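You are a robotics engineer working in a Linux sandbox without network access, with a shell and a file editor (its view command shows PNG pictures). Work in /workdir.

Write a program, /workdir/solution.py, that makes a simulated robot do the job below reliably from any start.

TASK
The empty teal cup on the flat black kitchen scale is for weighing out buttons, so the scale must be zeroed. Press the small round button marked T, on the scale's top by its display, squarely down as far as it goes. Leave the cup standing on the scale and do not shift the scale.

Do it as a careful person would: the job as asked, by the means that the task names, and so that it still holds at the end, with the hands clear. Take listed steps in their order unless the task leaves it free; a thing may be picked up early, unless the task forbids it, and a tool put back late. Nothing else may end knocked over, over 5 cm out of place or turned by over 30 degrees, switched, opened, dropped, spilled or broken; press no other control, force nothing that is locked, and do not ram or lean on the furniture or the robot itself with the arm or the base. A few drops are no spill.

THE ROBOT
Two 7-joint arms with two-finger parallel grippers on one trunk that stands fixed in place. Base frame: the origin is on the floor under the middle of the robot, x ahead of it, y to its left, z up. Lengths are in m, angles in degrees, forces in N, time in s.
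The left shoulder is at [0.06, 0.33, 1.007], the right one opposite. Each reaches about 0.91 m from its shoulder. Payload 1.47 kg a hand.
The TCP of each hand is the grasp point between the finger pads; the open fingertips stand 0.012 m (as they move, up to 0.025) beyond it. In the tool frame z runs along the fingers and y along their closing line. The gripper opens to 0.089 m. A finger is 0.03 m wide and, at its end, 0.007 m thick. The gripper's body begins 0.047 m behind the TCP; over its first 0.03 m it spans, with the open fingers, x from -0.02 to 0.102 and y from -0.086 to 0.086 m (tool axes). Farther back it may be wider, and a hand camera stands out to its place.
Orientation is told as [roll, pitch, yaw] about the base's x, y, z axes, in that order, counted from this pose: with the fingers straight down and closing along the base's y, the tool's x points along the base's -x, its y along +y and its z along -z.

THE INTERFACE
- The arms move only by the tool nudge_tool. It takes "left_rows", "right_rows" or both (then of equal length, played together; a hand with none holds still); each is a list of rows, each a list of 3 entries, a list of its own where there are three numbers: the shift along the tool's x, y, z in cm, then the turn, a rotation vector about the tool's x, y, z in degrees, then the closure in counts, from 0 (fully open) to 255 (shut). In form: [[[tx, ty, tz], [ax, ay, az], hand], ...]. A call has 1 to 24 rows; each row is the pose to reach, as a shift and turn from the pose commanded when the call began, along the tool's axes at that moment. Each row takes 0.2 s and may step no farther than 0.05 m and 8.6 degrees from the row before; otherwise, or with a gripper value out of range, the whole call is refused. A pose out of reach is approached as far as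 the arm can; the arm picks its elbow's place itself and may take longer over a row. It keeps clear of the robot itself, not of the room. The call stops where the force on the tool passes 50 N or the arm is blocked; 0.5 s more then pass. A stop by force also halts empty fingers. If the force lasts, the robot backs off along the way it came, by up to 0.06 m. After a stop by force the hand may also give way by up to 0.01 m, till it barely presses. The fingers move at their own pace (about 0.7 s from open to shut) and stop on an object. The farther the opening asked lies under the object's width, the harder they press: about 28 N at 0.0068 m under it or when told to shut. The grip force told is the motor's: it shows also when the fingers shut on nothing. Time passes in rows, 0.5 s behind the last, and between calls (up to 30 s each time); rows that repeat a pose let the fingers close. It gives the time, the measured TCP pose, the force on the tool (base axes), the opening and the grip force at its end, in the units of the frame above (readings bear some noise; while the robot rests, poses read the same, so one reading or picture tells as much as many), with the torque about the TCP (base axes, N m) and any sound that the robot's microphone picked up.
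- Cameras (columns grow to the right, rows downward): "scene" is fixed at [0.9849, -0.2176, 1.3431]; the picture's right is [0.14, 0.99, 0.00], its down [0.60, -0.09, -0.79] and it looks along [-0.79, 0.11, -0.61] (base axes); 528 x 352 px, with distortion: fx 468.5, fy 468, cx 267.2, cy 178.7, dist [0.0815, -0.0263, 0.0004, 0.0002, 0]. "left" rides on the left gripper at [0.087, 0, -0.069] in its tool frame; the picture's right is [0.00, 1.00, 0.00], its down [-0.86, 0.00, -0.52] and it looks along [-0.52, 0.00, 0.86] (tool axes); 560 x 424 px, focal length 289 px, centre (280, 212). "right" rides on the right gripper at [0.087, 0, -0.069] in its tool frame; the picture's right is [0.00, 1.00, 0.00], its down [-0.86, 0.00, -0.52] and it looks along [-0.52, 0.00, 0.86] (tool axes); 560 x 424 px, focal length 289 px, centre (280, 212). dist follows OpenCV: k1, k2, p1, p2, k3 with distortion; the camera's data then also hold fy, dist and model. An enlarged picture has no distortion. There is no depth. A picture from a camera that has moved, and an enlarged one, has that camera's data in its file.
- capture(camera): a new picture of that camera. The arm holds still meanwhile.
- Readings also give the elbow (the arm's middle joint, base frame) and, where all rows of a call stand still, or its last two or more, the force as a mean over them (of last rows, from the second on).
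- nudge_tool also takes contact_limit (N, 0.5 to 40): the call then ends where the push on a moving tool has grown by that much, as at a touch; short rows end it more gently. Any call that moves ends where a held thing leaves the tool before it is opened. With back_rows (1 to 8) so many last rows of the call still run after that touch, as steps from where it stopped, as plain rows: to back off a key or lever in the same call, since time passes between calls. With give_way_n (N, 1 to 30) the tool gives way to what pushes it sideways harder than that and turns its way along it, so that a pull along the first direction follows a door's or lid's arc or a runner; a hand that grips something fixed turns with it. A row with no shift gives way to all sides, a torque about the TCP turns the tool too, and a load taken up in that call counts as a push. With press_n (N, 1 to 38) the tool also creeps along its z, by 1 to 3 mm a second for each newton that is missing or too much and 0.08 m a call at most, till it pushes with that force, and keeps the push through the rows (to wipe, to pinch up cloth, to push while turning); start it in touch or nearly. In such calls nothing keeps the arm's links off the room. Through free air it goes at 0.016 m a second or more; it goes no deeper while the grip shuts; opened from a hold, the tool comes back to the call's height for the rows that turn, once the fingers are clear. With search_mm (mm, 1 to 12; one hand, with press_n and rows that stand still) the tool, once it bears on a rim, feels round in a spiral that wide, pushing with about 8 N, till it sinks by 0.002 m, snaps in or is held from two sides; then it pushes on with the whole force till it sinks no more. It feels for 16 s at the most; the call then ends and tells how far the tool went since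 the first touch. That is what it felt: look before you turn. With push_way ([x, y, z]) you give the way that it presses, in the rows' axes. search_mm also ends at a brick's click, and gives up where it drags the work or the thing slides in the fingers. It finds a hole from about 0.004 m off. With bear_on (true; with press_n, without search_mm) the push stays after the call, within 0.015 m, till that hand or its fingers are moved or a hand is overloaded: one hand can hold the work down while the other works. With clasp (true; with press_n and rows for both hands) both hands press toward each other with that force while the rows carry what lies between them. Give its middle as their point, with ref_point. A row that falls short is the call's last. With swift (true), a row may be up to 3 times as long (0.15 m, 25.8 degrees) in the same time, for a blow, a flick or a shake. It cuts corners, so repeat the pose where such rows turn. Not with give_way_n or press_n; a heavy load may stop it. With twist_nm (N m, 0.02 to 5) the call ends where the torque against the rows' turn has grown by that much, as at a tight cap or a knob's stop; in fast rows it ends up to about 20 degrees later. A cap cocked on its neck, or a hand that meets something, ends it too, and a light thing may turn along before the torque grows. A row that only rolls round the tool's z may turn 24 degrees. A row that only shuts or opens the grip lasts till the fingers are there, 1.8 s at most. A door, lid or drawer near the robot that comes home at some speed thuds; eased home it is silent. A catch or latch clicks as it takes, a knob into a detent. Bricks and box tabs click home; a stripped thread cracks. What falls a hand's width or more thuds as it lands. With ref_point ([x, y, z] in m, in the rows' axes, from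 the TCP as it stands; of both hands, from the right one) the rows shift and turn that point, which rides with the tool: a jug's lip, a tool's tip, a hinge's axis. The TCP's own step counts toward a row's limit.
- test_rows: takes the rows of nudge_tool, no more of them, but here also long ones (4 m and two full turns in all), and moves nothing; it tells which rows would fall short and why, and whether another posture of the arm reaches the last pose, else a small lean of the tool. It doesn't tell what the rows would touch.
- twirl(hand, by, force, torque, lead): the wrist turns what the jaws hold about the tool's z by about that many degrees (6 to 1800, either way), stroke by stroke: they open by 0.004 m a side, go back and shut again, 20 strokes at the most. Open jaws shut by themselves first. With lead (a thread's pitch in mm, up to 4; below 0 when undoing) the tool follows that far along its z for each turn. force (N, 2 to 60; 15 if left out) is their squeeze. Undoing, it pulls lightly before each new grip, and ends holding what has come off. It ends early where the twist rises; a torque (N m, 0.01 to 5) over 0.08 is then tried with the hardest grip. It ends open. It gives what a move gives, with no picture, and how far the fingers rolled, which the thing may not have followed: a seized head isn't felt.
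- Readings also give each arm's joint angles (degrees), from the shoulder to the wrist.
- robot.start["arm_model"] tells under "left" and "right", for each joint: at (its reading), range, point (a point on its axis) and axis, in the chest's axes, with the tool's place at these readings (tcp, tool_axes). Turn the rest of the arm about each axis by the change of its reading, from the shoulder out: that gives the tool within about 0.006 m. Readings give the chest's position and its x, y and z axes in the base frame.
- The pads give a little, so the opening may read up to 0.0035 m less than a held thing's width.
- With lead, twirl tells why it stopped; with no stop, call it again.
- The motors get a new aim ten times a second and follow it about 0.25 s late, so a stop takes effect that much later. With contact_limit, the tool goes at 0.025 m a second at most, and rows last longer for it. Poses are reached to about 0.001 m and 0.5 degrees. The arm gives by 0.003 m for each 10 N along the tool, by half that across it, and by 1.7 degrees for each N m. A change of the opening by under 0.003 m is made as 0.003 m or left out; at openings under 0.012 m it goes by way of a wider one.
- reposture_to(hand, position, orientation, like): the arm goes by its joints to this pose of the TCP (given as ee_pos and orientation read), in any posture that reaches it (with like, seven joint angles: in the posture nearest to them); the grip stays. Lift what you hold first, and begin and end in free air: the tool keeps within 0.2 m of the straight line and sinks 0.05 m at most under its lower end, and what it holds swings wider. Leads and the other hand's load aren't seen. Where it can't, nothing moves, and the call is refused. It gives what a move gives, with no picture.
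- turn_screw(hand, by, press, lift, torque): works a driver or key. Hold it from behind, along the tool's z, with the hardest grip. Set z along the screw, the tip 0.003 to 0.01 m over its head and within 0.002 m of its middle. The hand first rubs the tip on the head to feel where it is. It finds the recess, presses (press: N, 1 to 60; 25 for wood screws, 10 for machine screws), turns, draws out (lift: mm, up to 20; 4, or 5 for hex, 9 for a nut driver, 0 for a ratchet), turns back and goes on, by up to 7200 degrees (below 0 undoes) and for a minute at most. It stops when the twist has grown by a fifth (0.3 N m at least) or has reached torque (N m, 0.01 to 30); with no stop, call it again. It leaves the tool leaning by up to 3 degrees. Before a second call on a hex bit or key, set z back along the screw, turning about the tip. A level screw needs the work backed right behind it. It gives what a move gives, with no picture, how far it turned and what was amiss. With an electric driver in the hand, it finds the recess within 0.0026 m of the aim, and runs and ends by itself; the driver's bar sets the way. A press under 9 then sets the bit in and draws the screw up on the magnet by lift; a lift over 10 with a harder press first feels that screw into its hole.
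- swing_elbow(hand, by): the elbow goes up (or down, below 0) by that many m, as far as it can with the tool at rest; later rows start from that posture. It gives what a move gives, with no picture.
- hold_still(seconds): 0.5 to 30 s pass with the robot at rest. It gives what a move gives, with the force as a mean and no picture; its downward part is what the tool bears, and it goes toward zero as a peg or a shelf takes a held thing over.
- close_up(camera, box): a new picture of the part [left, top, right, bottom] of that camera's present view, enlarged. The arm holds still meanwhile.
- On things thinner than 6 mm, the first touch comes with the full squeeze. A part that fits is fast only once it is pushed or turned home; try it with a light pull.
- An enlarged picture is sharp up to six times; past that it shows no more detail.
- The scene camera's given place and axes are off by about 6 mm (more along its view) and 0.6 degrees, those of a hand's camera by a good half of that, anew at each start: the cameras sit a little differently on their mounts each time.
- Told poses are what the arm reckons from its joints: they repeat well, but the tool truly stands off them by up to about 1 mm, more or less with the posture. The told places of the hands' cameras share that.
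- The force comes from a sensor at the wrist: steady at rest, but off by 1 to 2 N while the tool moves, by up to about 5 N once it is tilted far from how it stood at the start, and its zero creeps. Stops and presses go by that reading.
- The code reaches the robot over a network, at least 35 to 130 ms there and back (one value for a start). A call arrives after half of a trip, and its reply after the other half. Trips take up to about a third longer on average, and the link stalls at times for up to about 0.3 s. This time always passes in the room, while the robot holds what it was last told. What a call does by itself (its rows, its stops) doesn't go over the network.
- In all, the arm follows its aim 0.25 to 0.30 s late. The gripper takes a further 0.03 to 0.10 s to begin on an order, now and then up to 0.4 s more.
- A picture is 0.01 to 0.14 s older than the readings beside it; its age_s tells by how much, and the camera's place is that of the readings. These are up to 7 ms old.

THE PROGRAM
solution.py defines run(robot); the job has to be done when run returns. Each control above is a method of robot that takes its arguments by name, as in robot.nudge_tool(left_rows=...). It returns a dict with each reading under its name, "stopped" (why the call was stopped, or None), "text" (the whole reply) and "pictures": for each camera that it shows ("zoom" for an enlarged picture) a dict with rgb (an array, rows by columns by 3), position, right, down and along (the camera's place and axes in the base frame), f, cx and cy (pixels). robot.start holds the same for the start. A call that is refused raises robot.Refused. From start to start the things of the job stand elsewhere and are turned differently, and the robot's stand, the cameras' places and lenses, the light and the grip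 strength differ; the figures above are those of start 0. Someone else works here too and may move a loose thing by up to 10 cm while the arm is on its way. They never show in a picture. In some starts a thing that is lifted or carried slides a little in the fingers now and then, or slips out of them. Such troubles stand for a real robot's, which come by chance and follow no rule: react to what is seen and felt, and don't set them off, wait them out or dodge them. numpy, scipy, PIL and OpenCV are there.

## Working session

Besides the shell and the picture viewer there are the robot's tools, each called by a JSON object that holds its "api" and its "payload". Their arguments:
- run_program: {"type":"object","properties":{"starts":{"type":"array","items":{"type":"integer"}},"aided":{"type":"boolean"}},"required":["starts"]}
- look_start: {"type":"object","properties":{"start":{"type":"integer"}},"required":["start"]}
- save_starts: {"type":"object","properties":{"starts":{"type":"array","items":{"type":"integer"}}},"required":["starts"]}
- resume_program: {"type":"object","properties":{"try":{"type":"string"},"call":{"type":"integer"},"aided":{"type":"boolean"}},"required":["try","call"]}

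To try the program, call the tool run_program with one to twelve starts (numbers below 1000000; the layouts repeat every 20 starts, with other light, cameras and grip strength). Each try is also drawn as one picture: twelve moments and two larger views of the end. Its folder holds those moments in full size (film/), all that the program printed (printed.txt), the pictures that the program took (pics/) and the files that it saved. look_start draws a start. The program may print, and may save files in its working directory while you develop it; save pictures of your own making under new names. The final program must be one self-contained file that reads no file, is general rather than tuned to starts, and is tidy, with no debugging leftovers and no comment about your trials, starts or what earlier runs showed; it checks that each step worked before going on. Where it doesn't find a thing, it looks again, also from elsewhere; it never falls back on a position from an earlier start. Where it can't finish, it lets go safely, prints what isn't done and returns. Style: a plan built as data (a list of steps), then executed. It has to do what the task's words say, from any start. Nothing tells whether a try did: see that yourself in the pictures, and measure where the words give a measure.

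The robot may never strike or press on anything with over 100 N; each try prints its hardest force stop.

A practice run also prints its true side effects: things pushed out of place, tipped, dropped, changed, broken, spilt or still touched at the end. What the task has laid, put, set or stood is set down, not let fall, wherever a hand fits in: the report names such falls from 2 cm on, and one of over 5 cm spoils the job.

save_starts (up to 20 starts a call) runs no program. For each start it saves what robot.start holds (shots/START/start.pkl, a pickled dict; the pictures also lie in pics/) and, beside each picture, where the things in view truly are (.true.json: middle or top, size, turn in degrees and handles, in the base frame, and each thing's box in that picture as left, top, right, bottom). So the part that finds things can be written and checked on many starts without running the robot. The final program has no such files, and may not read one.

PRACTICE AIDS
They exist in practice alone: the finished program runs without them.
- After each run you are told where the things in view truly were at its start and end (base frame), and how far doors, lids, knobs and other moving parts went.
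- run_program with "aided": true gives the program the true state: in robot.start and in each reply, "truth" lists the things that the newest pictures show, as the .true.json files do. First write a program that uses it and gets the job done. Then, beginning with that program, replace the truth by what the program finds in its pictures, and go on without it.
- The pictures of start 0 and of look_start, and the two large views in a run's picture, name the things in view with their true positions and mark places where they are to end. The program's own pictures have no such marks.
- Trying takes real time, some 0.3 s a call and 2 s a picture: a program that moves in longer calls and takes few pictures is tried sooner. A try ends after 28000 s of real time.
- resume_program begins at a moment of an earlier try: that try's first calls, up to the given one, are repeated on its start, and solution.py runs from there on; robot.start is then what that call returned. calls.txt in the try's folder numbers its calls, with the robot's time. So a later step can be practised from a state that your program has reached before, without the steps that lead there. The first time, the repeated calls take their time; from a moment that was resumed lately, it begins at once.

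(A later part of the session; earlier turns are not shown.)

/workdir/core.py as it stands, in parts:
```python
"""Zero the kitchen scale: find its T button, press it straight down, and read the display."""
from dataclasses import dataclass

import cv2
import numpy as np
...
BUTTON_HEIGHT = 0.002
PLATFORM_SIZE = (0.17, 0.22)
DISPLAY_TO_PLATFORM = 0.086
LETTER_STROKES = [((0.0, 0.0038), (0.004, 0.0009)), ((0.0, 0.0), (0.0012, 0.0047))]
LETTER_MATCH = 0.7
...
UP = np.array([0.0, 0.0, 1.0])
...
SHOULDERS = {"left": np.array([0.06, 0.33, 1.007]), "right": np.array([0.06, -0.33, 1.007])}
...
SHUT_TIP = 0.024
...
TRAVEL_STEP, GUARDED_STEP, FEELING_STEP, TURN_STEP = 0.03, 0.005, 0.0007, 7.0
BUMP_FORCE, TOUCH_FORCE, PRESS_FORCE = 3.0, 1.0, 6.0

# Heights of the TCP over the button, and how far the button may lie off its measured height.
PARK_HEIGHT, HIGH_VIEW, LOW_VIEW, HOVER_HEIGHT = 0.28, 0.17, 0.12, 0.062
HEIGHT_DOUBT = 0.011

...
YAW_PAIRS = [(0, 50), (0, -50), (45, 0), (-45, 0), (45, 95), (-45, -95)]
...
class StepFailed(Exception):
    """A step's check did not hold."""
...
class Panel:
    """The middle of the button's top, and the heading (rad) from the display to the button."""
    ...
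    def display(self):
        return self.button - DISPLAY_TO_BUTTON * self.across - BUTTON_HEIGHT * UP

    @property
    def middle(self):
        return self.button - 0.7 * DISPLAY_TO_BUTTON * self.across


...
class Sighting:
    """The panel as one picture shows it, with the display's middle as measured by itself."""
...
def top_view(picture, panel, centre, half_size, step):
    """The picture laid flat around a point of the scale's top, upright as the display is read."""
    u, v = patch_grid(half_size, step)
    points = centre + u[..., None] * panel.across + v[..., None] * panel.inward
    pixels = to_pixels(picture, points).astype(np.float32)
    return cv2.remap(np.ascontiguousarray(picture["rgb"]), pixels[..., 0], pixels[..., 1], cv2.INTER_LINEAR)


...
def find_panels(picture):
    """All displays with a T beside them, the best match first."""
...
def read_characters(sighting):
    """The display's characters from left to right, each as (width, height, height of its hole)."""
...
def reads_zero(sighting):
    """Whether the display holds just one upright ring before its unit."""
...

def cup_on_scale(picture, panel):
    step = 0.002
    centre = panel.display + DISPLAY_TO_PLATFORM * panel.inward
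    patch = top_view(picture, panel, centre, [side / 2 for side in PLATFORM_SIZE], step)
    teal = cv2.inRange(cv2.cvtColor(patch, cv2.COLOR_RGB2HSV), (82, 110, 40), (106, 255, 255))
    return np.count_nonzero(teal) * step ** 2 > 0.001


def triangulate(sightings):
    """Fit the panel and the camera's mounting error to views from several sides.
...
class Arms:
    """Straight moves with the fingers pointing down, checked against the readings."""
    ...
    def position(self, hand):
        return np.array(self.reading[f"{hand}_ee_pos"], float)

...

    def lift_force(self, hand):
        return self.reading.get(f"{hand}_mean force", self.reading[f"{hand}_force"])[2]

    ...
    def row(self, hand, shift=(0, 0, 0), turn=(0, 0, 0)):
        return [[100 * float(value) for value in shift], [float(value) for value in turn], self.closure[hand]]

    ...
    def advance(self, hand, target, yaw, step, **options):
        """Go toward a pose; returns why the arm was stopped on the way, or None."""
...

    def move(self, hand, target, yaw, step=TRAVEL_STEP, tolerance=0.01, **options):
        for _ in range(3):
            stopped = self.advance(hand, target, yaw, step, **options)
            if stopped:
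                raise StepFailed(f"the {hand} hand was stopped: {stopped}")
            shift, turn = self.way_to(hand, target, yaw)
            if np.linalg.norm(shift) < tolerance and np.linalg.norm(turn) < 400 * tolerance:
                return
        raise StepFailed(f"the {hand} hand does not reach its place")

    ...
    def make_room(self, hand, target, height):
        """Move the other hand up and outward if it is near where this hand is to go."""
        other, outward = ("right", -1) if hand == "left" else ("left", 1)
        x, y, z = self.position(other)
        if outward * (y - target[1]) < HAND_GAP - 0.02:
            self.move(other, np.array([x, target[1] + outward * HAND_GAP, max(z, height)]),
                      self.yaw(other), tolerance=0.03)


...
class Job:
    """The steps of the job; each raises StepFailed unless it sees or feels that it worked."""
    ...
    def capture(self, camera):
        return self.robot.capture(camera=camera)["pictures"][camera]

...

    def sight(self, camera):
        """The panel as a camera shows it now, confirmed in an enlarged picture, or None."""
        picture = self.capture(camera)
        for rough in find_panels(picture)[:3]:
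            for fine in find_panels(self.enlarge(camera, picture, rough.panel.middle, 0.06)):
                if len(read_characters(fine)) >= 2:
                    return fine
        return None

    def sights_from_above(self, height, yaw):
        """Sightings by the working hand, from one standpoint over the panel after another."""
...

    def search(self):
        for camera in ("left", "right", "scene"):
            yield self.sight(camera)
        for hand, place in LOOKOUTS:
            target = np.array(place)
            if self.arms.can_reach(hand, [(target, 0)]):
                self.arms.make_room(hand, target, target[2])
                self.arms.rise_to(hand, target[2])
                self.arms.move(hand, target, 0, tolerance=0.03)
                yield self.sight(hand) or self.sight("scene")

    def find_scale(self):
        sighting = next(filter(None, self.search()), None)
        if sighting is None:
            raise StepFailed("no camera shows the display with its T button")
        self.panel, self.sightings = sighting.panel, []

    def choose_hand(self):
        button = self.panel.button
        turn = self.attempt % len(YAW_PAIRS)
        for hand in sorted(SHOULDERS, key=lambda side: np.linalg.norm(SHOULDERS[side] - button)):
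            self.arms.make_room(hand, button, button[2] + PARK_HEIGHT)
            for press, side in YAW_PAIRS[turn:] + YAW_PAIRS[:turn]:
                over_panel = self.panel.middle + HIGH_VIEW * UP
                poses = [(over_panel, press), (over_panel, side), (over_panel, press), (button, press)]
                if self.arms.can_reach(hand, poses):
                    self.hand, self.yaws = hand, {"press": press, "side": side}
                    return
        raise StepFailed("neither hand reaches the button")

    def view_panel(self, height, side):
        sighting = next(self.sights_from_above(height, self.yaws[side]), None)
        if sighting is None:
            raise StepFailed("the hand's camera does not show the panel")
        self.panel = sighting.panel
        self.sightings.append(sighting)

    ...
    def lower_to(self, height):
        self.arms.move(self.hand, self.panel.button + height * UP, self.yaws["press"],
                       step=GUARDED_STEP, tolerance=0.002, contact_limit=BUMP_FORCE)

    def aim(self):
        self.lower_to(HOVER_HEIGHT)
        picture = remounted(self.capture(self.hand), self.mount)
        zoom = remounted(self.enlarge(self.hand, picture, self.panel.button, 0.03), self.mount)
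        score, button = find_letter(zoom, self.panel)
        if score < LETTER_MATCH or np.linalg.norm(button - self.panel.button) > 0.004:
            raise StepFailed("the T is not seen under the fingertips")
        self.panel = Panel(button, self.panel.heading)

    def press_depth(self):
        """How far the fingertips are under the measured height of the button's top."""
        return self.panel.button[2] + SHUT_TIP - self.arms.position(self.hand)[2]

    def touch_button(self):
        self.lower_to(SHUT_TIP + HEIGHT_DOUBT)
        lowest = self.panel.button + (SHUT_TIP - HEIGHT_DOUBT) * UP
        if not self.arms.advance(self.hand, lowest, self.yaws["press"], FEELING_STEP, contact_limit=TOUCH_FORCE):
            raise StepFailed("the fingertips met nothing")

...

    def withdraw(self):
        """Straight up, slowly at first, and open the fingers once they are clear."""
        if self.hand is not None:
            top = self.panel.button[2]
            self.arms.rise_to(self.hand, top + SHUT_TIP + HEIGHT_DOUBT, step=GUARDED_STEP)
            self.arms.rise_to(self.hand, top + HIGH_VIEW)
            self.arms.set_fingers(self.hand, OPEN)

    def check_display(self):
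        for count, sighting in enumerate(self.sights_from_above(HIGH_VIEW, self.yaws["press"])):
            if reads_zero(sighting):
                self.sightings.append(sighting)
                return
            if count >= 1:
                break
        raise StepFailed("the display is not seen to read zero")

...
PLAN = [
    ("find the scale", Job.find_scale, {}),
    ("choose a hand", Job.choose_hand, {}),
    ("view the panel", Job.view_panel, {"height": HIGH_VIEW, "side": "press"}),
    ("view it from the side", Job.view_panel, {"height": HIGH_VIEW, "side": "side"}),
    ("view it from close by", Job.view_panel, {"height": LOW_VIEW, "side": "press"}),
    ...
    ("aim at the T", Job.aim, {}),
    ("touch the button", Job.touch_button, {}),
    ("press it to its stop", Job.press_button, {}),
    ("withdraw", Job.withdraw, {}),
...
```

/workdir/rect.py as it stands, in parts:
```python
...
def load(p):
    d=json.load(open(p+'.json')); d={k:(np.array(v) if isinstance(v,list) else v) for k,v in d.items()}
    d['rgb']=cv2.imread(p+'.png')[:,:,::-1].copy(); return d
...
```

```bash
cd /workdir; python3 - <<'E'
import pickle,json,numpy as np,cv2
from core import *
def area(picture,panel):
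    step=0.002
    centre = panel.display + DISPLAY_TO_PLATFORM * panel.inward
    patch = top_view(picture, panel, centre, [side / 2 for side in PLATFORM_SIZE], step)
    hsv=cv2.cvtColor(patch, cv2.COLOR_RGB2HSV)
    teal = cv2.inRange(hsv, (82, 110, 40), (106, 255, 255))
    return np.count_nonzero(teal)*step**2*1e4, (np.median(hsv[teal>0],axis=0) if teal.any() else None)
res={'left':[],'right':[],'scene':[]};H=[]
for i in range(60):
    s=pickle.load(open(f'shots/{i}/start.pkl','rb'))
    B=[t for c in ('scene','left','right') for t in json.load(open(f'shots/{i}/pics/000_{c}.true.json'))['things'] if 'button' in t['name']][0]['handles'][0]
    for c in res:
        p=s['pictures'][c]
        for f in find_panels(p):
            a,h=area(p,f.panel)
            if np.linalg.norm(f.panel.button-B)<0.06:
                res[c].append(round(a)); 
                if h is not None: H.append(h)
            else: print('false',i,c,round(f.score,2),f.panel.button.round(2),'teal',round(a),'chars',len(read_characters(f)))
for c in res: print(c,sorted(res[c]))
print(np.min(H,0),np.max(H,0))
E
```

```text
false 1 right 0.72 [ 0.58 -0.33  0.91] teal 0 chars 1
false 2 left 0.79 [ 0.76 -0.05  0.84] teal 0 chars 2
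false 4 scene 0.71 [ 0.41 -0.36  1.15] teal 0 chars 1
false 6 right 0.74 [ 0.77 -0.09  0.91] teal 0 chars 0
false 11 left 0.82 [0.85 0.21 0.81] teal 3 chars 1
false 12 left 0.7 [0.94 0.13 0.87] teal 2 chars 0
false 21 right 0.77 [ 0.73 -0.36  0.74] teal 0 chars 0
false 24 right 0.7 [ 0.89 -0.12  0.85] teal 0 chars 2
false 28 right 0.79 [ 0.73 -0.46  0.55] teal 0 chars 0
left [10, 16, 22, 30, 42, 42, 43, 45, 45, 45, 45, 47, 47, 49, 49, 49, 50, 50, 50, 51, 51, 51, 51, 52, 52, 52, 53, 54, 54, 55, 55, 56, 56, 57, 57, 57, 57, 58, 58, 58, 59, 59, 59, 59, 59, 60, 60, 60, 60, 61, 62, 62, 63, 63, 64, 66, 69, 70]
right [3, 34, 40, 42, 42, 43, 48, 51, 51, 52, 53, 55, 55, 55, 56, 57, 57, 60, 60, 61, 62, 62, 63, 63, 64, 64, 65, 66, 66, 66, 67]
scene [26, 28, 30, 32, 32, 34, 35, 35, 37, 38, 38, 38, 39, 39, 39, 39, 39, 40, 41, 41, 41, 41, 41, 42, 42, 43, 44, 44, 44, 44, 45, 47, 49, 49, 50, 50, 51, 51, 51, 52, 53, 54, 54, 55, 56, 57, 57, 58, 58, 59, 60, 60, 62, 66, 68]
[ 96. 140.  75.] [102. 212. 225.]
```

```bash
cd /workdir; python3 - <<'E'
s=open('core.py').read()
def rep(a,b):
    global s
    assert s.count(a)==1,(s.count(a),a)
    s=s.replace(a,b)
rep('''BUMP_FORCE, TOUCH_FORCE, PRESS_FORCE = 3.0, 1.0, 6.0
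''','''BUMP_FORCE, PUSH_FORCE, HOLD_FORCE = 3.0, 4.0, 6.0
ROUGHLY, FAIRLY, FINELY = (0.03, 12.0), (0.01, 4.0), (0.002, 1.0)
''')
rep('''= 0.28, 0.17, 0.12, 0.062
HEIGHT_DOUBT = 0.011''','''= 0.28, 0.17, 0.12, 0.07
HEIGHT_DOUBT = 0.016''')
rep('''    def move(self, hand, target, yaw, step=TRAVEL_STEP, tolerance=0.01, **options):
''','''    def move(self, hand, target, yaw, step=TRAVEL_STEP, within=FAIRLY, **options):
        """Go to a pose, to within so many (m, degrees)."""
''')
rep("if np.linalg.norm(shift) < tolerance and np.linalg.norm(turn) < 400 * tolerance:","if np.linalg.norm(shift) < within[0] and np.linalg.norm(turn) < within[1]:")
s=s.replace("tolerance=0.03","within=ROUGHLY").replace("tolerance=0.002","within=FINELY")
rep('''    def sight(self, camera):
        """The panel as a camera shows it now, confirmed in an enlarged picture, or None."""
        picture = self.capture(camera)
        for rough in find_panels(picture)[:3]:
''','''    def sight(self, camera, with_cup=False):
        """The panel as a camera shows it now, confirmed in an enlarged picture, or None."""
        picture = self.capture(camera)
        for rough in find_panels(picture)[:3]:
            if with_cup and not cup_on_scale(picture, rough.panel):
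                continue
''')
rep('''    def search(self):
        for camera in ("left", "right", "scene"):
            yield self.sight(camera)
''','''    def cameras_to_ask(self):
        """Each camera as it stands, then the hands' cameras from one lookout after another."""
        yield from ("left", "right", "scene")
''')
rep('''                yield self.sight(hand) or self.sight("scene")

    def find_scale(self):
        sighting = next(filter(None, self.search()), None)
        if sighting is None:
            raise StepFailed("no camera shows the display with its T button")
        self.panel, self.sightings = sighting.panel, []
''','''                yield from (hand, "scene")

    def find_scale(self):
        for camera in self.cameras_to_ask():
            sighting = self.sight(camera, with_cup=True)
            if sighting:
                self.panel, self.sightings = sighting.panel, []
                return
        raise StepFailed("no camera shows a scale with a T button and the teal cup")
''')
a=s.index('    def touch_button(self):'); b=s.index('    def withdraw(self):')
s=s[:a]+'''    def push_button(self):
        self.lower_to(SHUT_TIP + HEIGHT_DOUBT)
        lowest = self.panel.button + (SHUT_TIP - BUTTON_HEIGHT - HEIGHT_DOUBT) * UP
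        if not self.arms.advance(self.hand, lowest, self.yaws["press"], FEELING_STEP, contact_limit=PUSH_FORCE):
            raise StepFailed("the fingertips met nothing")

    def hold_at_stop(self):
        """Push firmly till the button sinks no farther."""
        for _ in range(4):
            height = self.arms.position(self.hand)[2]
            self.arms.play(self.hand, [self.arms.row(self.hand)] * 3, press_n=HOLD_FORCE)
            sunk = height - self.arms.position(self.hand)[2]
            if self.arms.lift_force(self.hand) > PUSH_FORCE and sunk < 0.0004:
                self.pressed = True
                return
        raise StepFailed("the button did not come to a firm stop")

'''+s[b:]
a=s.index('    def press_depth(self):'); b=s.index('    def push_button(self):')
s=s[:a]+s[b:]
rep('''    ("touch the button", Job.touch_button, {}),
    ("press it to its stop", Job.press_button, {}),''','''    ("push the button down", Job.push_button, {}),
    ("hold it at its stop", Job.hold_at_stop, {}),''')
rep('''        for count, sighting in enumerate(self.sights_from_above(HIGH_VIEW, self.yaws["press"])):
            if reads_zero(sighting):
                self.sightings.append(sighting)
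                return
            if count >= 1:
                break
''','''        for sighting in islice(self.sights_from_above(HIGH_VIEW, self.yaws["press"]), 3):
            if reads_zero(sighting):
                self.sightings.append(sighting)
                return
''')
rep("from dataclasses import dataclass\n","from dataclasses import dataclass\nfrom itertools import islice\n")
rep("(82, 110, 40), (106, 255, 255)","(85, 110, 40), (107, 255, 255)")
open('core.py','w').write(s)
E
cat > shim.py <<'E'


# ---- development logging and fault injection
def _wrap():
    np.set_printoptions(precision=4, suppress=True)
    heard = []
    play = Arms.play
    def play2(self, hand, rows, **o):
        r = play(self, hand, rows, **o)
        if self.reading.get('heard'): heard.append(self.reading['heard'])
        return r
    Arms.play = play2
    def logged(name, step):
        def f(job, **kw):
            _fault(job, name)
            step(job, **kw)
            h = job.hand or 'right'; r = job.arms.reading
            extra = None
            if name.startswith('find'): extra = ''
            if name.startswith('locate'): extra = f"{h} {job.yaws} scores {[round(s.score,2) for s in job.sightings]} misfit {triangulate(job.sightings)[2]:.2f}"
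            if name.startswith(('push', 'hold')): extra = f"tcp {r[h+'_ee_pos']} ori {r[h+'_orientation']} F {r[h+'_force']} {heard}"
            if extra is not None: print(f"# {r['t']:5.1f} {name[:6]} {job.panel.button} {extra}")
        return f
    PLAN[:] = [(n, logged(n, s), a) for n, s, a in PLAN]
def _fault(job, name): pass
_wrap()
E
cat > fault.py <<'E'
_FAULTS = {(0.4514,0.1004):'far', (0.4353,0.1573):'between', (0.4526,0.0955):'hover', (0.4219,0.1924):'miss',
           (0.3848,0.0719):'search', (0.4367,0.1538):'left', (0.4414,0.1379):'table', (0.4583,0.065):'yaw2', (0.4624,0.019):'yaw4'}
def _fault(job, name):
    p = job.robot.start['left_ee_pos']
    kind = min(_FAULTS.items(), key=lambda kv: np.hypot(kv[0][0]-p[0], kv[0][1]-p[1]))[1]
    done = job.__dict__.setdefault('_done', set())
    if name in done: return
    done.add(name)
    def shift(d): job.panel = Panel(job.panel.button + np.array(d), job.panel.heading)
    if name == 'find the scale':
        print('FAULT', kind)
        if kind == 'search':
            ask = job.cameras_to_ask
            job.cameras_to_ask = lambda: (c for c in islice(ask(), 13, None))
        if kind == 'left': SHOULDERS['right'] = np.array([0.06, -3, 1.0])
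    if kind == 'yaw2' and name == 'choose a hand': job.attempt = 1
    if kind == 'yaw4' and name == 'choose a hand': job.attempt = 4
    if kind == 'far' and name == 'view the panel': shift([0.09, -0.04, 0])
    if kind == 'between' and name == 'view it from the side':
        s = job.sightings[0]; d = np.array([0.012, 0.0, 0])
        job.sightings[0] = Sighting({**s.picture, 'position': s.picture['position'] + d}, Panel(s.panel.button + d, s.panel.heading), s.display + d, s.score)
    if kind == 'hover' and name == 'shut the fingers': shift([0.03, 0.04, 0])
    if kind == 'miss' and name == 'push the button down': shift([0.04, 0.0, 0])
    if kind == 'table' and name == 'push the button down': shift([0.0, -0.06, 0])
E
cat core.py shim.py fault.py > solution.py; python3 -c "import solution"
```

```text
(no output)
```

{"api": "run_program", "payload": {"starts": [0,1,2,3,4,5,6,7,8]}}

```text
start 0: the program ran to its end; ended at 37 s after 34 calls; force stops 0; side effects: none; picture: runs/008_start0/film.png
truly, at the start (base frame, m): kitchen scale tare button middle [0.464, -0.111, 0.779], slid to -0.0 (shut 0.0, open 0.002); teal plastic cup middle [0.58, -0.056, 0.801], turned -90.0 degrees; kitchen scale middle [0.55, -0.056, 0.769], turned -90.0 degrees; slim red pouch middle [0.707, 0.308, 0.818]; slim red pouch middle [0.707, 0.308, 0.779]; deep teal pouch middle [0.698, 0.432, 0.87]
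truly, at the end (base frame, m): kitchen scale tare button middle [0.464, -0.111, 0.779], slid to -0.0 (shut 0.0, open 0.002); teal plastic cup middle [0.58, -0.056, 0.801], turned -90.0 degrees; kitchen scale middle [0.55, -0.056, 0.769], turned -90.0 degrees; slim red pouch middle [0.707, 0.308, 0.818]; deep teal pouch middle [0.698, 0.432, 0.87]; wooden toggle middle [0.471, 0.457, 0.762], turned -152.0 degrees; tape dispenser middle [0.58, 0.492, 0.805], turned -90.0 degrees; slim red pouch middle [0.707, 0.308, 0.779]
truly, parts that move: kitchen scale tare button slides from 0 (shut) to 2 (open) mm: -0 at the start, -0 to 2 on the way, -0 at the end
FAULT far
#   0.0 find t [ 0.4601 -0.1101  0.7767] 
#  10.8 locate [ 0.4637 -0.1113  0.7795] right {'press': 0, 'side': 50} scores [0.78, 0.93, 0.97] misfit 0.78
#  27.1 push t [ 0.4637 -0.1115  0.7795] tcp [0.464, -0.1112, 0.8027] ori [-0.1, -0.1, 0.0] F [-0.1, 0.2, 1.6] ['click']
#  29.5 hold i [ 0.4637 -0.1115  0.7795] tcp [0.4638, -0.1113, 0.8022] ori [-0.1, -0.1, 0.0] F [-1.2, -0.2, 5.3] ['click']
The T button was pressed to its stop, and the display reads zero.

start 1: the program ran to its end; ended at 48 s after 54 calls; force stops 0; side effects: none; picture: runs/008_start1/film.png
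truly, at the start (base frame, m): kitchen scale tare button middle [0.372, -0.055, 0.779], slid to -0.0 (shut 0.0, open 0.002); teal plastic cup middle [0.488, 0.0, 0.801], turned -90.0 degrees; kitchen scale middle [0.458, 0.0, 0.769], turned -90.0 degrees; slim red pouch middle [0.707, 0.257, 0.818]; wooden toggle middle [0.471, 0.407, 0.762], turned -152.0 degrees; slim red pouch middle [0.707, 0.257, 0.779]; deep teal pouch middle [0.698, 0.382, 0.87]; tape roll on its spool middle [0.574, 0.469, 0.842], turned 96.0 degrees; tape dispenser middle [0.58, 0.442, 0.805], turned -90.0 degrees
truly, at the end (base frame, m): kitchen scale tare button middle [0.372, -0.055, 0.779], slid to -0.0 (shut 0.0, open 0.002); teal plastic cup middle [0.488, 0.0, 0.801], turned -90.0 degrees; kitchen scale middle [0.458, 0.0, 0.769], turned -90.0 degrees; tape roll on its spool middle [0.574, 0.469, 0.842], turned 96.0 degrees; wooden toggle middle [0.471, 0.407, 0.762], turned -152.0 degrees; deep teal pouch middle [0.698, 0.382, 0.87]; tape dispenser middle [0.58, 0.442, 0.805], turned -90.0 degrees; slim red pouch middle [0.707, 0.257, 0.818]; slim red pouch middle [0.707, 0.257, 0.779]; tailor's chalk middle [0.507, 0.55, 0.763], turned -10.0 degrees; small toothbrush for seams middle [0.539, 0.56, 0.764], turned -16.0 degrees; navy wiping rag middle [0.605, 0.563, 0.763], its own corners [[0.534, 0.582, 0.763], [0.539, 0.526, 0.761], [0.651, 0.5, 0.761], [0.657, 0.617, 0.761]], 100% lying open; shallow teal pouch middle [0.777, 0.408, 0.82]
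truly, parts that move: kitchen scale tare button slides from 0 (shut) to 2 (open) mm: -0 at the start, -0 to 2 on the way, -0 at the end
FAULT between
#   0.0 find t [ 0.373  -0.0589  0.7849] 
Could not locate the button: the views disagree on where the button is.
#  14.0 find t [ 0.3748 -0.0556  0.7847] 
#  21.2 locate [ 0.3729 -0.0545  0.7837] right {'press': 0, 'side': -50} scores [0.92, 0.91, 0.94] misfit 0.53
#  38.2 push t [ 0.3731 -0.0547  0.7837] tcp [0.3727, -0.0547, 0.8035] ori [0.0, 0.1, 0.3] F [-0.3, -0.7, 2.2] ['click']
#  40.6 hold i [ 0.3731 -0.0547  0.7837] tcp [0.3729, -0.0545, 0.8028] ori [0.0, 0.1, 0.3] F [-0.8, -1.2, 4.0] ['click']
The T button was pressed to its stop, and the display reads zero.

start 2: the program ran to its end; ended at 55 s after 60 calls; force stops 0; side effects: none; picture: runs/008_start2/film.png
truly, at the start (base frame, m): kitchen scale tare button middle [0.414, -0.083, 0.779], slid to -0.0 (shut 0.0, open 0.002); teal plastic cup middle [0.53, -0.028, 0.801], turned -90.0 degrees; kitchen scale middle [0.5, -0.028, 0.769], turned -90.0 degrees; slim red pouch middle [0.657, 0.308, 0.818]; slim red pouch middle [0.657, 0.308, 0.779]; deep teal pouch middle [0.648, 0.432, 0.87]
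truly, at the end (base frame, m): kitchen scale tare button middle [0.414, -0.083, 0.779], slid to -0.0 (shut 0.0, open 0.002); teal plastic cup middle [0.53, -0.028, 0.801], turned -90.0 degrees; kitchen scale middle [0.5, -0.028, 0.769], turned -90.0 degrees; deep teal pouch middle [0.648, 0.432, 0.87]; slim red pouch middle [0.657, 0.308, 0.818]; tape roll on its spool middle [0.524, 0.519, 0.842], turned 96.0 degrees; wooden toggle middle [0.421, 0.457, 0.762], turned -152.0 degrees; slim red pouch middle [0.657, 0.308, 0.779]; tape dispenser middle [0.53, 0.492, 0.805], turned -90.0 degrees; shallow teal pouch middle [0.727, 0.459, 0.82]; tailor's chalk middle [0.457, 0.6, 0.763], turned -10.0 degrees; small toothbrush for seams middle [0.489, 0.61, 0.764], turned -16.0 degrees
truly, parts that move: kitchen scale tare button slides from 0 (shut) to 2 (open) mm: -0 at the start, -0 to 2 on the way, -0 at the end
FAULT hover
#   0.0 find t [ 0.4131 -0.0805  0.7852] 
#  13.0 locate [ 0.4148 -0.0835  0.7792] right {'press': 0, 'side': 50} scores [0.93, 0.77, 0.94] misfit 0.62
Could not aim at the T: the T is not seen under the fingertips.
#  22.8 find t [ 0.411  -0.0839  0.7804] 
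#  30.0 locate [ 0.4153 -0.083   0.7801] right {'press': 0, 'side': -50} scores [0.93, 0.97, 0.94] misfit 0.79
#  46.0 push t [ 0.4151 -0.0828  0.7801] tcp [0.4156, -0.0829, 0.8031] ori [-0.1, 0.0, -0.1] F [0.1, 0.0, 1.4] ['click']
#  48.4 hold i [ 0.4151 -0.0828  0.7801] tcp [0.4154, -0.0828, 0.8025] ori [-0.2, 0.0, -0.1] F [-1.2, -1.5, 5.7] ['click']
The T button was pressed to its stop, and the display reads zero.

start 3: the program ran to its end; ended at 72 s after 75 calls; force stops 0; side effects: none; picture: runs/008_start3/film.png
truly, at the start (base frame, m): kitchen scale tare button middle [0.471, -0.005, 0.779], slid to -0.0 (shut 0.0, open 0.002); teal plastic cup middle [0.587, 0.05, 0.801], turned -90.0 degrees; kitchen scale middle [0.557, 0.05, 0.769], turned -90.0 degrees; slim red pouch middle [0.657, 0.307, 0.818]; deep teal pouch middle [0.648, 0.432, 0.87]; slim red pouch middle [0.657, 0.307, 0.779]; wooden toggle middle [0.421, 0.457, 0.762], turned -152.0 degrees; tape roll on its spool middle [0.524, 0.519, 0.842], turned 96.0 degrees; tape dispenser middle [0.53, 0.492, 0.805], turned -90.0 degrees
truly, at the end (base frame, m): kitchen scale tare button middle [0.471, -0.005, 0.779], slid to -0.0 (shut 0.0, open 0.002); teal plastic cup middle [0.587, 0.05, 0.801], turned -90.0 degrees; kitchen scale middle [0.557, 0.05, 0.769], turned -90.0 degrees; tape roll on its spool middle [0.524, 0.519, 0.842], turned 96.0 degrees; deep teal pouch middle [0.648, 0.432, 0.87]; wooden toggle middle [0.421, 0.457, 0.762], turned -152.0 degrees; tape dispenser middle [0.53, 0.492, 0.805], turned -90.0 degrees; slim red pouch middle [0.657, 0.307, 0.818]; slim red pouch middle [0.657, 0.307, 0.779]; tailor's chalk middle [0.457, 0.6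, 0.763], turned -10.0 degrees; yellow-lined red pouch middle [0.823, 0.062, 0.772]; small toothbrush for seams middle [0.489, 0.61, 0.764], turned -16.0 degrees; shallow teal pouch middle [0.727, 0.458, 0.82]; navy wiping rag middle [0.555, 0.613, 0.763], its own corners [[0.484, 0.632, 0.763], [0.489, 0.576, 0.761], [0.601, 0.55, 0.761], [0.607, 0.667, 0.761]], 100% lying open; gas lighter middle [0.49, 0.685, 0.766], turned -111.0 degrees; slim red pouch middle [0.74, 0.486, 0.778]
truly, parts that move: kitchen scale tare button slides from 0 (shut) to 2 (open) mm: -0 at the start, -0 to 2 on the way, -0 at the end
FAULT miss
#   0.0 find t [ 0.4709 -0.0027  0.7848] 
#  13.1 locate [ 0.4703 -0.0036  0.7738] right {'press': 0, 'side': 50} scores [0.93, 0.88, 0.94] misfit 1.26
#  27.9 push t [ 0.5103 -0.0034  0.7738] tcp [0.5107, -0.003, 0.8018] ori [0.3, -0.1, 0.1] F [0.0, -0.1, 1.1] []
#  29.1 hold i [ 0.5103 -0.0034  0.7738] tcp [0.5108, -0.0029, 0.8017] ori [0.3, -0.1, 0.2] F [-2.4, -2.8, 7.8] []
Could not check the display: the display is not seen to read zero.
#  40.0 find t [ 0.4762 -0.0058  0.774 ] 
#  48.7 locate [ 0.4705 -0.004   0.774 ] right {'press': 0, 'side': -50} scores [0.93, 0.92, 0.93] misfit 1.30
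#  62.4 push t [ 0.4705 -0.004   0.774 ] tcp [0.4705, -0.0041, 0.8029] ori [0.1, 0.3, 0.0] F [-0.1, -0.4, 1.9] ['click']
#  64.9 hold i [ 0.4705 -0.004   0.774 ] tcp [0.4705, -0.0042, 0.802] ori [0.0, 0.3, 0.0] F [-1.2, -1.7, 5.0] ['click']
The T button was pressed to its stop, and the display reads zero.

start 4: the program ran to its end; ended at 59 s after 51 calls; force stops 0; side effects: none; picture: runs/008_start4/film.png
truly, at the start (base frame, m): kitchen scale tare button middle [0.514, -0.165, 0.779], slid to -0.0 (shut 0.0, open 0.002); teal plastic cup middle [0.63, -0.11, 0.801], turned -90.0 degrees; kitchen scale middle [0.6, -0.11, 0.769], turned -90.0 degrees
truly, at the end (base frame, m): kitchen scale tare button middle [0.514, -0.165, 0.779], slid to -0.0 (shut 0.0, open 0.002); teal plastic cup middle [0.63, -0.11, 0.801], turned -90.0 degrees; kitchen scale middle [0.6, -0.11, 0.769], turned -90.0 degrees; tape roll on its spool middle [0.624, 0.519, 0.842], turned 96.0 degrees; wooden toggle middle [0.521, 0.457, 0.762], turned -152.0 degrees; tape dispenser middle [0.63, 0.492, 0.805], turned -90.0 degrees; tailor's chalk middle [0.557, 0.6, 0.763], turned -10.0 degrees; deep teal pouch middle [0.748, 0.432, 0.87]; small toothbrush for seams middle [0.589, 0.61, 0.764], turned -16.0 degrees; gas lighter middle [0.59, 0.685, 0.766], turned -111.0 degrees
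truly, parts that move: kitchen scale tare button slides from 0 (shut) to 2 (open) mm: -0 at the start, -0 to 2 on the way, -0 at the end
FAULT search
#  21.1 find t [ 0.5122 -0.1619  0.784 ] 
#  31.9 locate [ 0.5144 -0.1654  0.784 ] right {'press': 0, 'side': 50} scores [0.93, 0.89, 0.94] misfit 0.58
#  49.1 push t [ 0.5142 -0.1646  0.784 ] tcp [0.5142, -0.1645, 0.8035] ori [-0.1, 0.0, 0.0] F [0.2, -0.4, 1.7] ['click']
#  51.5 hold i [ 0.5142 -0.1646  0.784 ] tcp [0.5144, -0.1644, 0.8028] ori [-0.1, 0.0, 0.0] F [-1.3, -0.1, 5.1] ['click']
The T button was pressed to its stop, and the display reads zero.

start 5: the program ran to its end; ended at 43 s after 40 calls; force stops 0; side effects: none; picture: runs/008_start5/film.png
truly, at the start (base frame, m): kitchen scale tare button middle [0.438, -0.055, 0.779], slid to -0.0 (shut 0.0, open 0.002); teal plastic cup middle [0.554, 0.0, 0.801], turned -90.0 degrees; kitchen scale middle [0.524, 0.0, 0.769], turned -90.0 degrees; wooden toggle middle [0.521, 0.407, 0.762], turned -152.0 degrees; slim red pouch middle [0.757, 0.257, 0.818]; tape roll on its spool middle [0.624, 0.469, 0.842], turned 96.0 degrees; deep teal pouch middle [0.748, 0.382, 0.87]; slim red pouch middle [0.757, 0.257, 0.779]; tape dispenser middle [0.63, 0.442, 0.805], turned -90.0 degrees
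truly, at the end (base frame, m): kitchen scale tare button middle [0.438, -0.055, 0.779], slid to -0.0 (shut 0.0, open 0.002); teal plastic cup middle [0.554, 0.0, 0.801], turned -90.0 degrees; kitchen scale middle [0.524, 0.0, 0.769], turned -90.0 degrees; slim red pouch middle [0.757, 0.257, 0.818]
truly, parts that move: kitchen scale tare button slides from 0 (shut) to 2 (open) mm: -0 at the start, -0 to 2 on the way, -0 at the end
FAULT left
#   0.0 find t [ 0.4405 -0.0553  0.7876] 
#  15.2 locate [ 0.4395 -0.0554  0.7838] left {'press': 0, 'side': 50} scores [0.92, 0.9, 0.93] misfit 0.24
#  33.0 push t [ 0.4391 -0.0548  0.7838] tcp [0.4394, -0.0549, 0.8033] ori [-0.5, 0.0, -0.1] F [-0.3, 0.2, 2.0] ['click']
#  35.5 hold i [ 0.4391 -0.0548  0.7838] tcp [0.4394, -0.0553, 0.8026] ori [-0.1, 0.0, -0.1] F [-1.2, 1.6, 4.8] ['click']
The T button was pressed to its stop, and the display reads zero.

start 6: the program ran to its end; ended at 77 s after 64 calls; force stops 0; side effects: none; picture: runs/008_start6/film.png
truly, at the start (base frame, m): kitchen scale tare button middle [0.514, -0.042, 0.779], slid to -0.0 (shut 0.0, open 0.002); teal plastic cup middle [0.63, 0.013, 0.801], turned -90.0 degrees; kitchen scale middle [0.6, 0.013, 0.769], turned -90.0 degrees
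truly, at the end (base frame, m): kitchen scale tare button middle [0.514, -0.042, 0.779], slid to -0.0 (shut 0.0, open 0.002); teal plastic cup middle [0.63, 0.013, 0.801], turned -90.0 degrees; kitchen scale middle [0.6, 0.013, 0.769], turned -90.0 degrees; wooden toggle middle [0.521, 0.507, 0.762], turned -152.0 degrees; tape roll on its spool middle [0.624, 0.569, 0.842], turned 96.0 degrees; deep teal pouch middle [0.748, 0.482, 0.87]; tape dispenser middle [0.63, 0.542, 0.805], turned -90.0 degrees; slim red pouch middle [0.757, 0.357, 0.818]; slim red pouch middle [0.757, 0.357, 0.779]
truly, parts that move: kitchen scale tare button slides from 0 (shut) to 2 (open) mm: -0 at the start, -0 to 2 on the way, -0 at the end
FAULT table
#   0.0 find t [ 0.5157 -0.0453  0.7831] 
#  12.6 locate [ 0.5145 -0.0416  0.7845] right {'press': 0, 'side': 50} scores [0.95, 0.87, 0.96] misfit 0.55
Could not push the button down: the fingertips met nothing.
#  41.8 find t [ 0.5132 -0.0448  0.7836] 
#  49.7 locate [ 0.5146 -0.0411  0.7854] right {'press': 0, 'side': -50} scores [0.95, 0.95, 0.96] misfit 0.49
#  67.6 push t [ 0.5152 -0.0409  0.7854] tcp [0.5158, -0.041, 0.8028] ori [0.1, 0.1, 0.0] F [0.0, -0.4, 2.2] ['click']
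#  70.0 hold i [ 0.5152 -0.0409  0.7854] tcp [0.5156, -0.041, 0.8023] ori [0.1, 0.1, 0.1] F [-1.6, -1.2, 4.9] ['click']
The T button was pressed to its stop, and the display reads zero.

start 7: the program ran to its end; ended at 39 s after 34 calls; force stops 0; side effects: none; picture: runs/008_start7/film.png
truly, at the start (base frame, m): kitchen scale tare button middle [0.414, -0.087, 0.779], slid to -0.0 (shut 0.0, open 0.002); teal plastic cup middle [0.53, -0.032, 0.801], turned -90.0 degrees; kitchen scale middle [0.5, -0.032, 0.769], turned -90.0 degrees; slim red pouch middle [0.657, 0.357, 0.818]; slim red pouch middle [0.657, 0.357, 0.779]; yellow-lined red pouch middle [0.823, 0.112, 0.772]
truly, at the end (base frame, m): kitchen scale tare button middle [0.414, -0.087, 0.779], slid to -0.0 (shut 0.0, open 0.002); teal plastic cup middle [0.53, -0.032, 0.801], turned -90.0 degrees; kitchen scale middle [0.5, -0.032, 0.769], turned -90.0 degrees; slim red pouch middle [0.657, 0.357, 0.818]; deep teal pouch middle [0.648, 0.482, 0.87]; slim red pouch middle [0.657, 0.357, 0.779]; tape roll on its spool middle [0.524, 0.569, 0.842], turned 96.0 degrees; wooden toggle middle [0.421, 0.507, 0.762], turned -152.0 degrees; tape dispenser middle [0.53, 0.542, 0.805], turned -90.0 degrees; shallow teal pouch middle [0.727, 0.508, 0.82]
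truly, parts that move: kitchen scale tare button slides from 0 (shut) to 2 (open) mm: -0 at the start, -0 to 2 on the way, -0 at the end
FAULT yaw2
#   0.0 find t [ 0.4137 -0.0812  0.7767] 
#  12.5 locate [ 0.415  -0.0872  0.779 ] right {'press': 0, 'side': -50} scores [0.94, 0.92, 0.95] misfit 1.84
#  29.0 push t [ 0.415  -0.0872  0.779 ] tcp [0.4156, -0.0873, 0.8034] ori [-0.1, -0.2, 0.0] F [0.1, -0.5, 2.3] ['click']
#  31.5 hold i [ 0.415  -0.0872  0.779 ] tcp [0.4154, -0.0873, 0.8024] ori [0.0, -0.1, -0.1] F [-1.2, -1.3, 5.8] ['click']
The T button was pressed to its stop, and the display reads zero.

start 8: the program ran to its end; ended at 41 s after 43 calls; force stops 0; side effects: none; picture: runs/008_start8/film.png
truly, at the start (base frame, m): kitchen scale tare button middle [0.464, -0.135, 0.779], slid to -0.0 (shut 0.0, open 0.002); teal plastic cup middle [0.58, -0.08, 0.801], turned -90.0 degrees; kitchen scale middle [0.55, -0.08, 0.769], turned -90.0 degrees
truly, at the end (base frame, m): kitchen scale tare button middle [0.464, -0.135, 0.779], slid to -0.0 (shut 0.0, open 0.002); teal plastic cup middle [0.58, -0.08, 0.801], turned -90.0 degrees; kitchen scale middle [0.55, -0.08, 0.769], turned -90.0 degrees; slim red pouch middle [0.707, 0.357, 0.818]; deep teal pouch middle [0.698, 0.482, 0.87]; slim red pouch middle [0.707, 0.357, 0.779]
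truly, parts that move: kitchen scale tare button slides from 0 (shut) to 2 (open) mm: -0 at the start, -0 to 2 on the way, -0 at the end
FAULT yaw4
#   0.0 find t [ 0.4659 -0.1356  0.7847] 
#  14.6 locate [ 0.4645 -0.1347  0.7786] right {'press': 45, 'side': 95} scores [0.87, 0.89, 0.86] misfit 0.82
#  30.0 push t [ 0.4647 -0.1341  0.7786] tcp [0.4649, -0.1343, 0.8032] ori [-0.1, -0.1, 45.0] F [0.0, -0.1, 2.2] ['click']
#  32.3 hold i [ 0.4647 -0.1341  0.7786] tcp [0.465, -0.1344, 0.8024] ori [-0.1, 0.0, 45.1] F [-1.5, -1.1, 5.8] ['click']
The T button was pressed to its stop, and the display reads zero.
```

```bash
cd /workdir; python3 - <<'E'
s=open('core.py').read()
def rep(a,b):
    global s
    assert s.count(a)==1,(s.count(a),a)
    s=s.replace(a,b)
rep("= 3.0, 4.0, 6.0","= 3.0, 4.0, 7.0")
rep("self.arms.lift_force(self.hand) > PUSH_FORCE and","self.arms.upward_force(self.hand) > 0.7 * HOLD_FORCE and")
rep("def lift_force","def upward_force")
rep('''        turn = self.attempt % len(YAW_PAIRS)
''','''        first = self.attempt % len(YAW_PAIRS)
        over_panel = self.panel.middle + HIGH_VIEW * UP
''')
rep('''YAW_PAIRS[turn:] + YAW_PAIRS[:turn]:
                over_panel = self.panel.middle + HIGH_VIEW * UP
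''','''YAW_PAIRS[first:] + YAW_PAIRS[:first]:
''')
rep('''LETTER_STROKES = [''','''# The T's bar and stem as (middle, half size), and the least correlation that counts as a T.
LETTER_STROKES = [''')
rep('''    def middle(self):
''','''    def middle(self):
        """The middle of display and button taken together."""
''')
rep('''def cup_on_scale(picture, panel):
''','''def cup_on_scale(picture, panel):
    """Whether a cup's worth of teal shows on the platform behind the display."""
''')
rep('''    def aim(self):
''','''    def aim(self):
        """Hover over the button and see that the T is still where the fingertips will come down."""
''')
rep('''    def push_button(self):
''','''    def push_button(self):
        """Go slowly straight down till the button resists."""
''')
rep('''    def choose_hand(self):
''','''    def choose_hand(self):
        """Take the nearer hand that reaches all the poses, and move the other out of its way."""
''')
rep('''    def view_panel(self, height, side):
        sighting = next(self.sights_from_above(height, self.yaws[side]), None)''','''    def view_panel(self, height, yaw):
        sighting = next(self.sights_from_above(height, self.yaws[yaw]), None)''')
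s=s.replace('"side": "press"','"yaw": "press"').replace('"side": "side"','"yaw": "side"')
open('core.py','w').write(s)
t=open('shim.py').read()
t=t.replace("{heard}\"","{heard} now {[t['now'] for t in r.get('truth',[]) if 'button' in t['name']]}\"")
open('shim.py','w').write(t)
E
cat core.py shim.py > solution.py; python3 -c "import solution"; python3 -m pyflakes core.py 2>&1 | head; sed -n '/^# -* the arms/,$p' core.py
```

```text
python3.13: No module named pyflakes
# ---------------------------------------------------------------- the arms

def yawed(yaw):
    return Rotation.from_euler("z", yaw, degrees=True).as_matrix()


class Arms:
    """Straight moves with the fingers pointing down, checked against the readings."""

    def __init__(self, robot):
        self.robot = robot
        self.reading = robot.start
        self.closure = {"left": OPEN, "right": OPEN}

    def position(self, hand):
        return np.array(self.reading[f"{hand}_ee_pos"], float)

    def yaw(self, hand):
        return self.reading[f"{hand}_orientation"][2]

    def upward_force(self, hand):
        return self.reading.get(f"{hand}_mean force", self.reading[f"{hand}_force"])[2]

    def way_to(self, hand, target, yaw):
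        """The shift (m) and turn (degrees) to a pose, in the tool's present axes."""
        angles = self.reading[f"{hand}_orientation"]
        axes = Rotation.from_euler("xyz", angles, degrees=True).as_matrix() @ FINGERS_DOWN
        turn = Rotation.from_matrix(axes.T @ yawed(yaw) @ FINGERS_DOWN).as_rotvec(degrees=True)
        return axes.T @ (target - self.position(hand)), turn

    def row(self, hand, shift=(0, 0, 0), turn=(0, 0, 0)):
        return [[100 * float(value) for value in shift], [float(value) for value in turn], self.closure[hand]]

    def play(self, hand, rows, **options):
        self.reading = self.robot.nudge_tool(**{f"{hand}_rows": rows}, **options)
        return self.reading["stopped"]

    def can_reach(self, hand, poses):
        rows = [self.row(hand, *self.way_to(hand, target, yaw)) for target, yaw in poses]
        return "fall short" not in self.robot.test_rows(**{f"{hand}_rows": rows})["text"]

    def advance(self, hand, target, yaw, step, **options):
        """Go toward a pose; returns why the arm was stopped on the way, or None."""
        rows_per_call = 22
        while True:
            shift, turn = self.way_to(hand, target, yaw)
            count = int(np.ceil(max(np.linalg.norm(shift) / step, np.linalg.norm(turn) / TURN_STEP, 1)))
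            shares = np.arange(1, min(count, rows_per_call) + 1) / count
            rows = [self.row(hand, share * shift, share * turn) for share in shares]
            before = self.position(hand)
            stopped = self.play(hand, rows + rows[-1:] * 2, **options)
            if stopped or count <= rows_per_call:
                return stopped
            if np.linalg.norm(self.position(hand) - target) > np.linalg.norm(before - target) - step:
                return "it gets no nearer"

    def move(self, hand, target, yaw, step=TRAVEL_STEP, within=FAIRLY, **options):
        """Go to a pose, to within so many (m, degrees)."""
        for _ in range(3):
            stopped = self.advance(hand, target, yaw, step, **options)
            if stopped:
                raise StepFailed(f"the {hand} hand was stopped: {stopped}")
            shift, turn = self.way_to(hand, target, yaw)
            if np.linalg.norm(shift) < within[0] and np.linalg.norm(turn) < within[1]:
                return
        raise StepFailed(f"the {hand} hand does not reach its place")

    def rise_to(self, hand, height, **options):
        here = self.position(hand)
        if here[2] < height - 0.003:
            self.move(hand, np.array([here[0], here[1], height]), self.yaw(hand), **options)

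    def set_fingers(self, hand, closure):
        if closure != self.closure[hand]:
            self.closure[hand] = closure
            self.play(hand, [self.row(hand)] * 2)

    def make_room(self, hand, target, height):
        """Move the other hand up and outward if it is near where this hand is to go."""
        other, outward = ("right", -1) if hand == "left" else ("left", 1)
        x, y, z = self.position(other)
        if outward * (y - target[1]) < HAND_GAP - 0.02:
            self.move(other, np.array([x, target[1] + outward * HAND_GAP, max(z, height)]),
                      self.yaw(other), within=ROUGHLY)


# ---------------------------------------------------------------- the job

class Job:
    """The steps of the job; each raises StepFailed unless it sees or feels that it worked."""

    def __init__(self, robot):
        self.robot = robot
        self.arms = Arms(robot)
        self.attempt = 0
        self.hand = None
        self.yaws = {}
        self.panel = None
        self.sightings = []
        self.mount = np.zeros(6)
        self.pressed = False

    def capture(self, camera):
        return self.robot.capture(camera=camera)["pictures"][camera]

    def enlarge(self, camera, picture, centre, radius):
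        return self.robot.close_up(camera=camera, box=box_around(picture, centre, radius))["pictures"]["zoom"]

    def sight(self, camera, with_cup=False):
        """The panel as a camera shows it now, confirmed in an enlarged picture, or None."""
        picture = self.capture(camera)
        for rough in find_panels(picture)[:3]:
            if with_cup and not cup_on_scale(picture, rough.panel):
                continue
            for fine in find_panels(self.enlarge(camera, picture, rough.panel.middle, 0.06)):
                if len(read_characters(fine)) >= 2:
                    return fine
        return None

    def sights_from_above(self, height, yaw):
        """Sightings by the working hand, from one standpoint over the panel after another."""
        for ahead, left in STANDPOINTS:
            target = self.panel.middle + yawed(yaw) @ [ahead, left, height]
            if self.arms.can_reach(self.hand, [(target, yaw)]):
                self.arms.move(self.hand, target, yaw)
                sighting = self.sight(self.hand)
                if sighting:
                    yield sighting

    def cameras_to_ask(self):
        """Each camera as it stands, then the hands' cameras from one lookout after another."""
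        yield from ("left", "right", "scene")
        for hand, place in LOOKOUTS:
            target = np.array(place)
            if self.arms.can_reach(hand, [(target, 0)]):
                self.arms.make_room(hand, target, target[2])
                self.arms.rise_to(hand, target[2])
                self.arms.move(hand, target, 0, within=ROUGHLY)
                yield from (hand, "scene")

    def find_scale(self):
        for camera in self.cameras_to_ask():
            sighting = self.sight(camera, with_cup=True)
            if sighting:
                self.panel, self.sightings = sighting.panel, []
                return
        raise StepFailed("no camera shows a scale with a T button and the teal cup")

    def choose_hand(self):
        """Take the nearer hand that reaches all the poses, and move the other out of its way."""
        button = self.panel.button
        first = self.attempt % len(YAW_PAIRS)
        over_panel = self.panel.middle + HIGH_VIEW * UP
        for hand in sorted(SHOULDERS, key=lambda side: np.linalg.norm(SHOULDERS[side] - button)):
            self.arms.make_room(hand, button, button[2] + PARK_HEIGHT)
            for press, side in YAW_PAIRS[first:] + YAW_PAIRS[:first]:
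                poses = [(over_panel, press), (over_panel, side), (over_panel, press), (button, press)]
                if self.arms.can_reach(hand, poses):
                    self.hand, self.yaws = hand, {"press": press, "side": side}
                    return
        raise StepFailed("neither hand reaches the button")

    def view_panel(self, height, yaw):
        sighting = next(self.sights_from_above(height, self.yaws[yaw]), None)
        if sighting is None:
            raise StepFailed("the hand's camera does not show the panel")
        self.panel = sighting.panel
        self.sightings.append(sighting)

    def locate_button(self):
        panel, mount, misfit = triangulate(self.sightings)
        if misfit > 4.5:
            raise StepFailed("the views disagree on where the button is")
        self.panel, self.mount = panel, mount

    def shut_fingers(self):
        self.arms.move(self.hand, self.panel.button + LOW_VIEW * UP, self.yaws["press"])
        self.arms.set_fingers(self.hand, SHUT)
        if self.arms.reading[f"{self.hand}_grip_width"] > 0.004:
            raise StepFailed("the fingers did not shut")

    def lower_to(self, height):
        self.arms.move(self.hand, self.panel.button + height * UP, self.yaws["press"],
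                       step=GUARDED_STEP, within=FINELY, contact_limit=BUMP_FORCE)

    def aim(self):
        """Hover over the button and see that the T is still where the fingertips will come down."""
        self.lower_to(HOVER_HEIGHT)
        picture = remounted(self.capture(self.hand), self.mount)
        zoom = remounted(self.enlarge(self.hand, picture, self.panel.button, 0.03), self.mount)
        score, button = find_letter(zoom, self.panel)
        if score < LETTER_MATCH or np.linalg.norm(button - self.panel.button) > 0.004:
            raise StepFailed("the T is not seen under the fingertips")
        self.panel = Panel(button, self.panel.heading)

    def push_button(self):
        """Go slowly straight down till the button resists."""
        self.lower_to(SHUT_TIP + HEIGHT_DOUBT)
        lowest = self.panel.button + (SHUT_TIP - BUTTON_HEIGHT - HEIGHT_DOUBT) * UP
        if not self.arms.advance(self.hand, lowest, self.yaws["press"], FEELING_STEP, contact_limit=PUSH_FORCE):
            raise StepFailed("the fingertips met nothing")

    def hold_at_stop(self):
        """Push firmly till the button sinks no farther."""
        for _ in range(4):
            height = self.arms.position(self.hand)[2]
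            self.arms.play(self.hand, [self.arms.row(self.hand)] * 3, press_n=HOLD_FORCE)
            sunk = height - self.arms.position(self.hand)[2]
            if self.arms.upward_force(self.hand) > 0.7 * HOLD_FORCE and sunk < 0.0004:
                self.pressed = True
                return
        raise StepFailed("the button did not come to a firm stop")

    def withdraw(self):
        """Straight up, slowly at first, and open the fingers once they are clear."""
        if self.hand is not None:
            top = self.panel.button[2]
            self.arms.rise_to(self.hand, top + SHUT_TIP + HEIGHT_DOUBT, step=GUARDED_STEP)
            self.arms.rise_to(self.hand, top + HIGH_VIEW)
            self.arms.set_fingers(self.hand, OPEN)

    def check_display(self):
        for sighting in islice(self.sights_from_above(HIGH_VIEW, self.yaws["press"]), 3):
            if reads_zero(sighting):
                self.sightings.append(sighting)
                return
        raise StepFailed("the display is not seen to read zero")

    def report(self):
        before, after = self.sightings[0].panel, self.sightings[-1].panel
        print("The T button was pressed to its stop, and the display reads zero.")
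        shift = np.linalg.norm((after.button - before.button)[:2])
        if shift > 0.01:
            print(f"Not as asked: the scale stands {100 * shift:.0f} cm from where it was measured.")
        if not any(cup_on_scale(self.capture(camera), after) for camera in (self.hand, "scene")):
            print("Not confirmed: the cup is not seen on the scale.")


PLAN = [
    ("find the scale", Job.find_scale, {}),
    ("choose a hand", Job.choose_hand, {}),
    ("view the panel", Job.view_panel, {"height": HIGH_VIEW, "yaw": "press"}),
    ("view it from the side", Job.view_panel, {"height": HIGH_VIEW, "yaw": "side"}),
    ("view it from close by", Job.view_panel, {"height": LOW_VIEW, "yaw": "press"}),
    ("locate the button", Job.locate_button, {}),
    ("shut the fingers", Job.shut_fingers, {}),
    ("aim at the T", Job.aim, {}),
    ("push the button down", Job.push_button, {}),
    ("hold it at its stop", Job.hold_at_stop, {}),
    ("withdraw", Job.withdraw, {}),
    ("check the display", Job.check_display, {}),
    ("report", Job.report, {}),
]
RETREAT = [("withdraw", Job.withdraw, {})]


def execute(job, plan):
    """Run the steps in order; returns whether all of them worked."""
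    for name, step, arguments in plan:
        try:
            step(job, **arguments)
        except (StepFailed, job.robot.Refused) as trouble:
            print(f"Could not {name}: {trouble}.")
            return False
    return True


def run(robot):
    job = Job(robot)
    for attempt in range(ATTEMPTS):
        job.attempt = attempt
        if execute(job, PLAN):
            return
        execute(job, RETREAT)
    print("Not done: " + ("the button was pressed, but the display was not seen to read zero."
                          if job.pressed else "the T button was not pressed, so the scale is not zeroed."))
```

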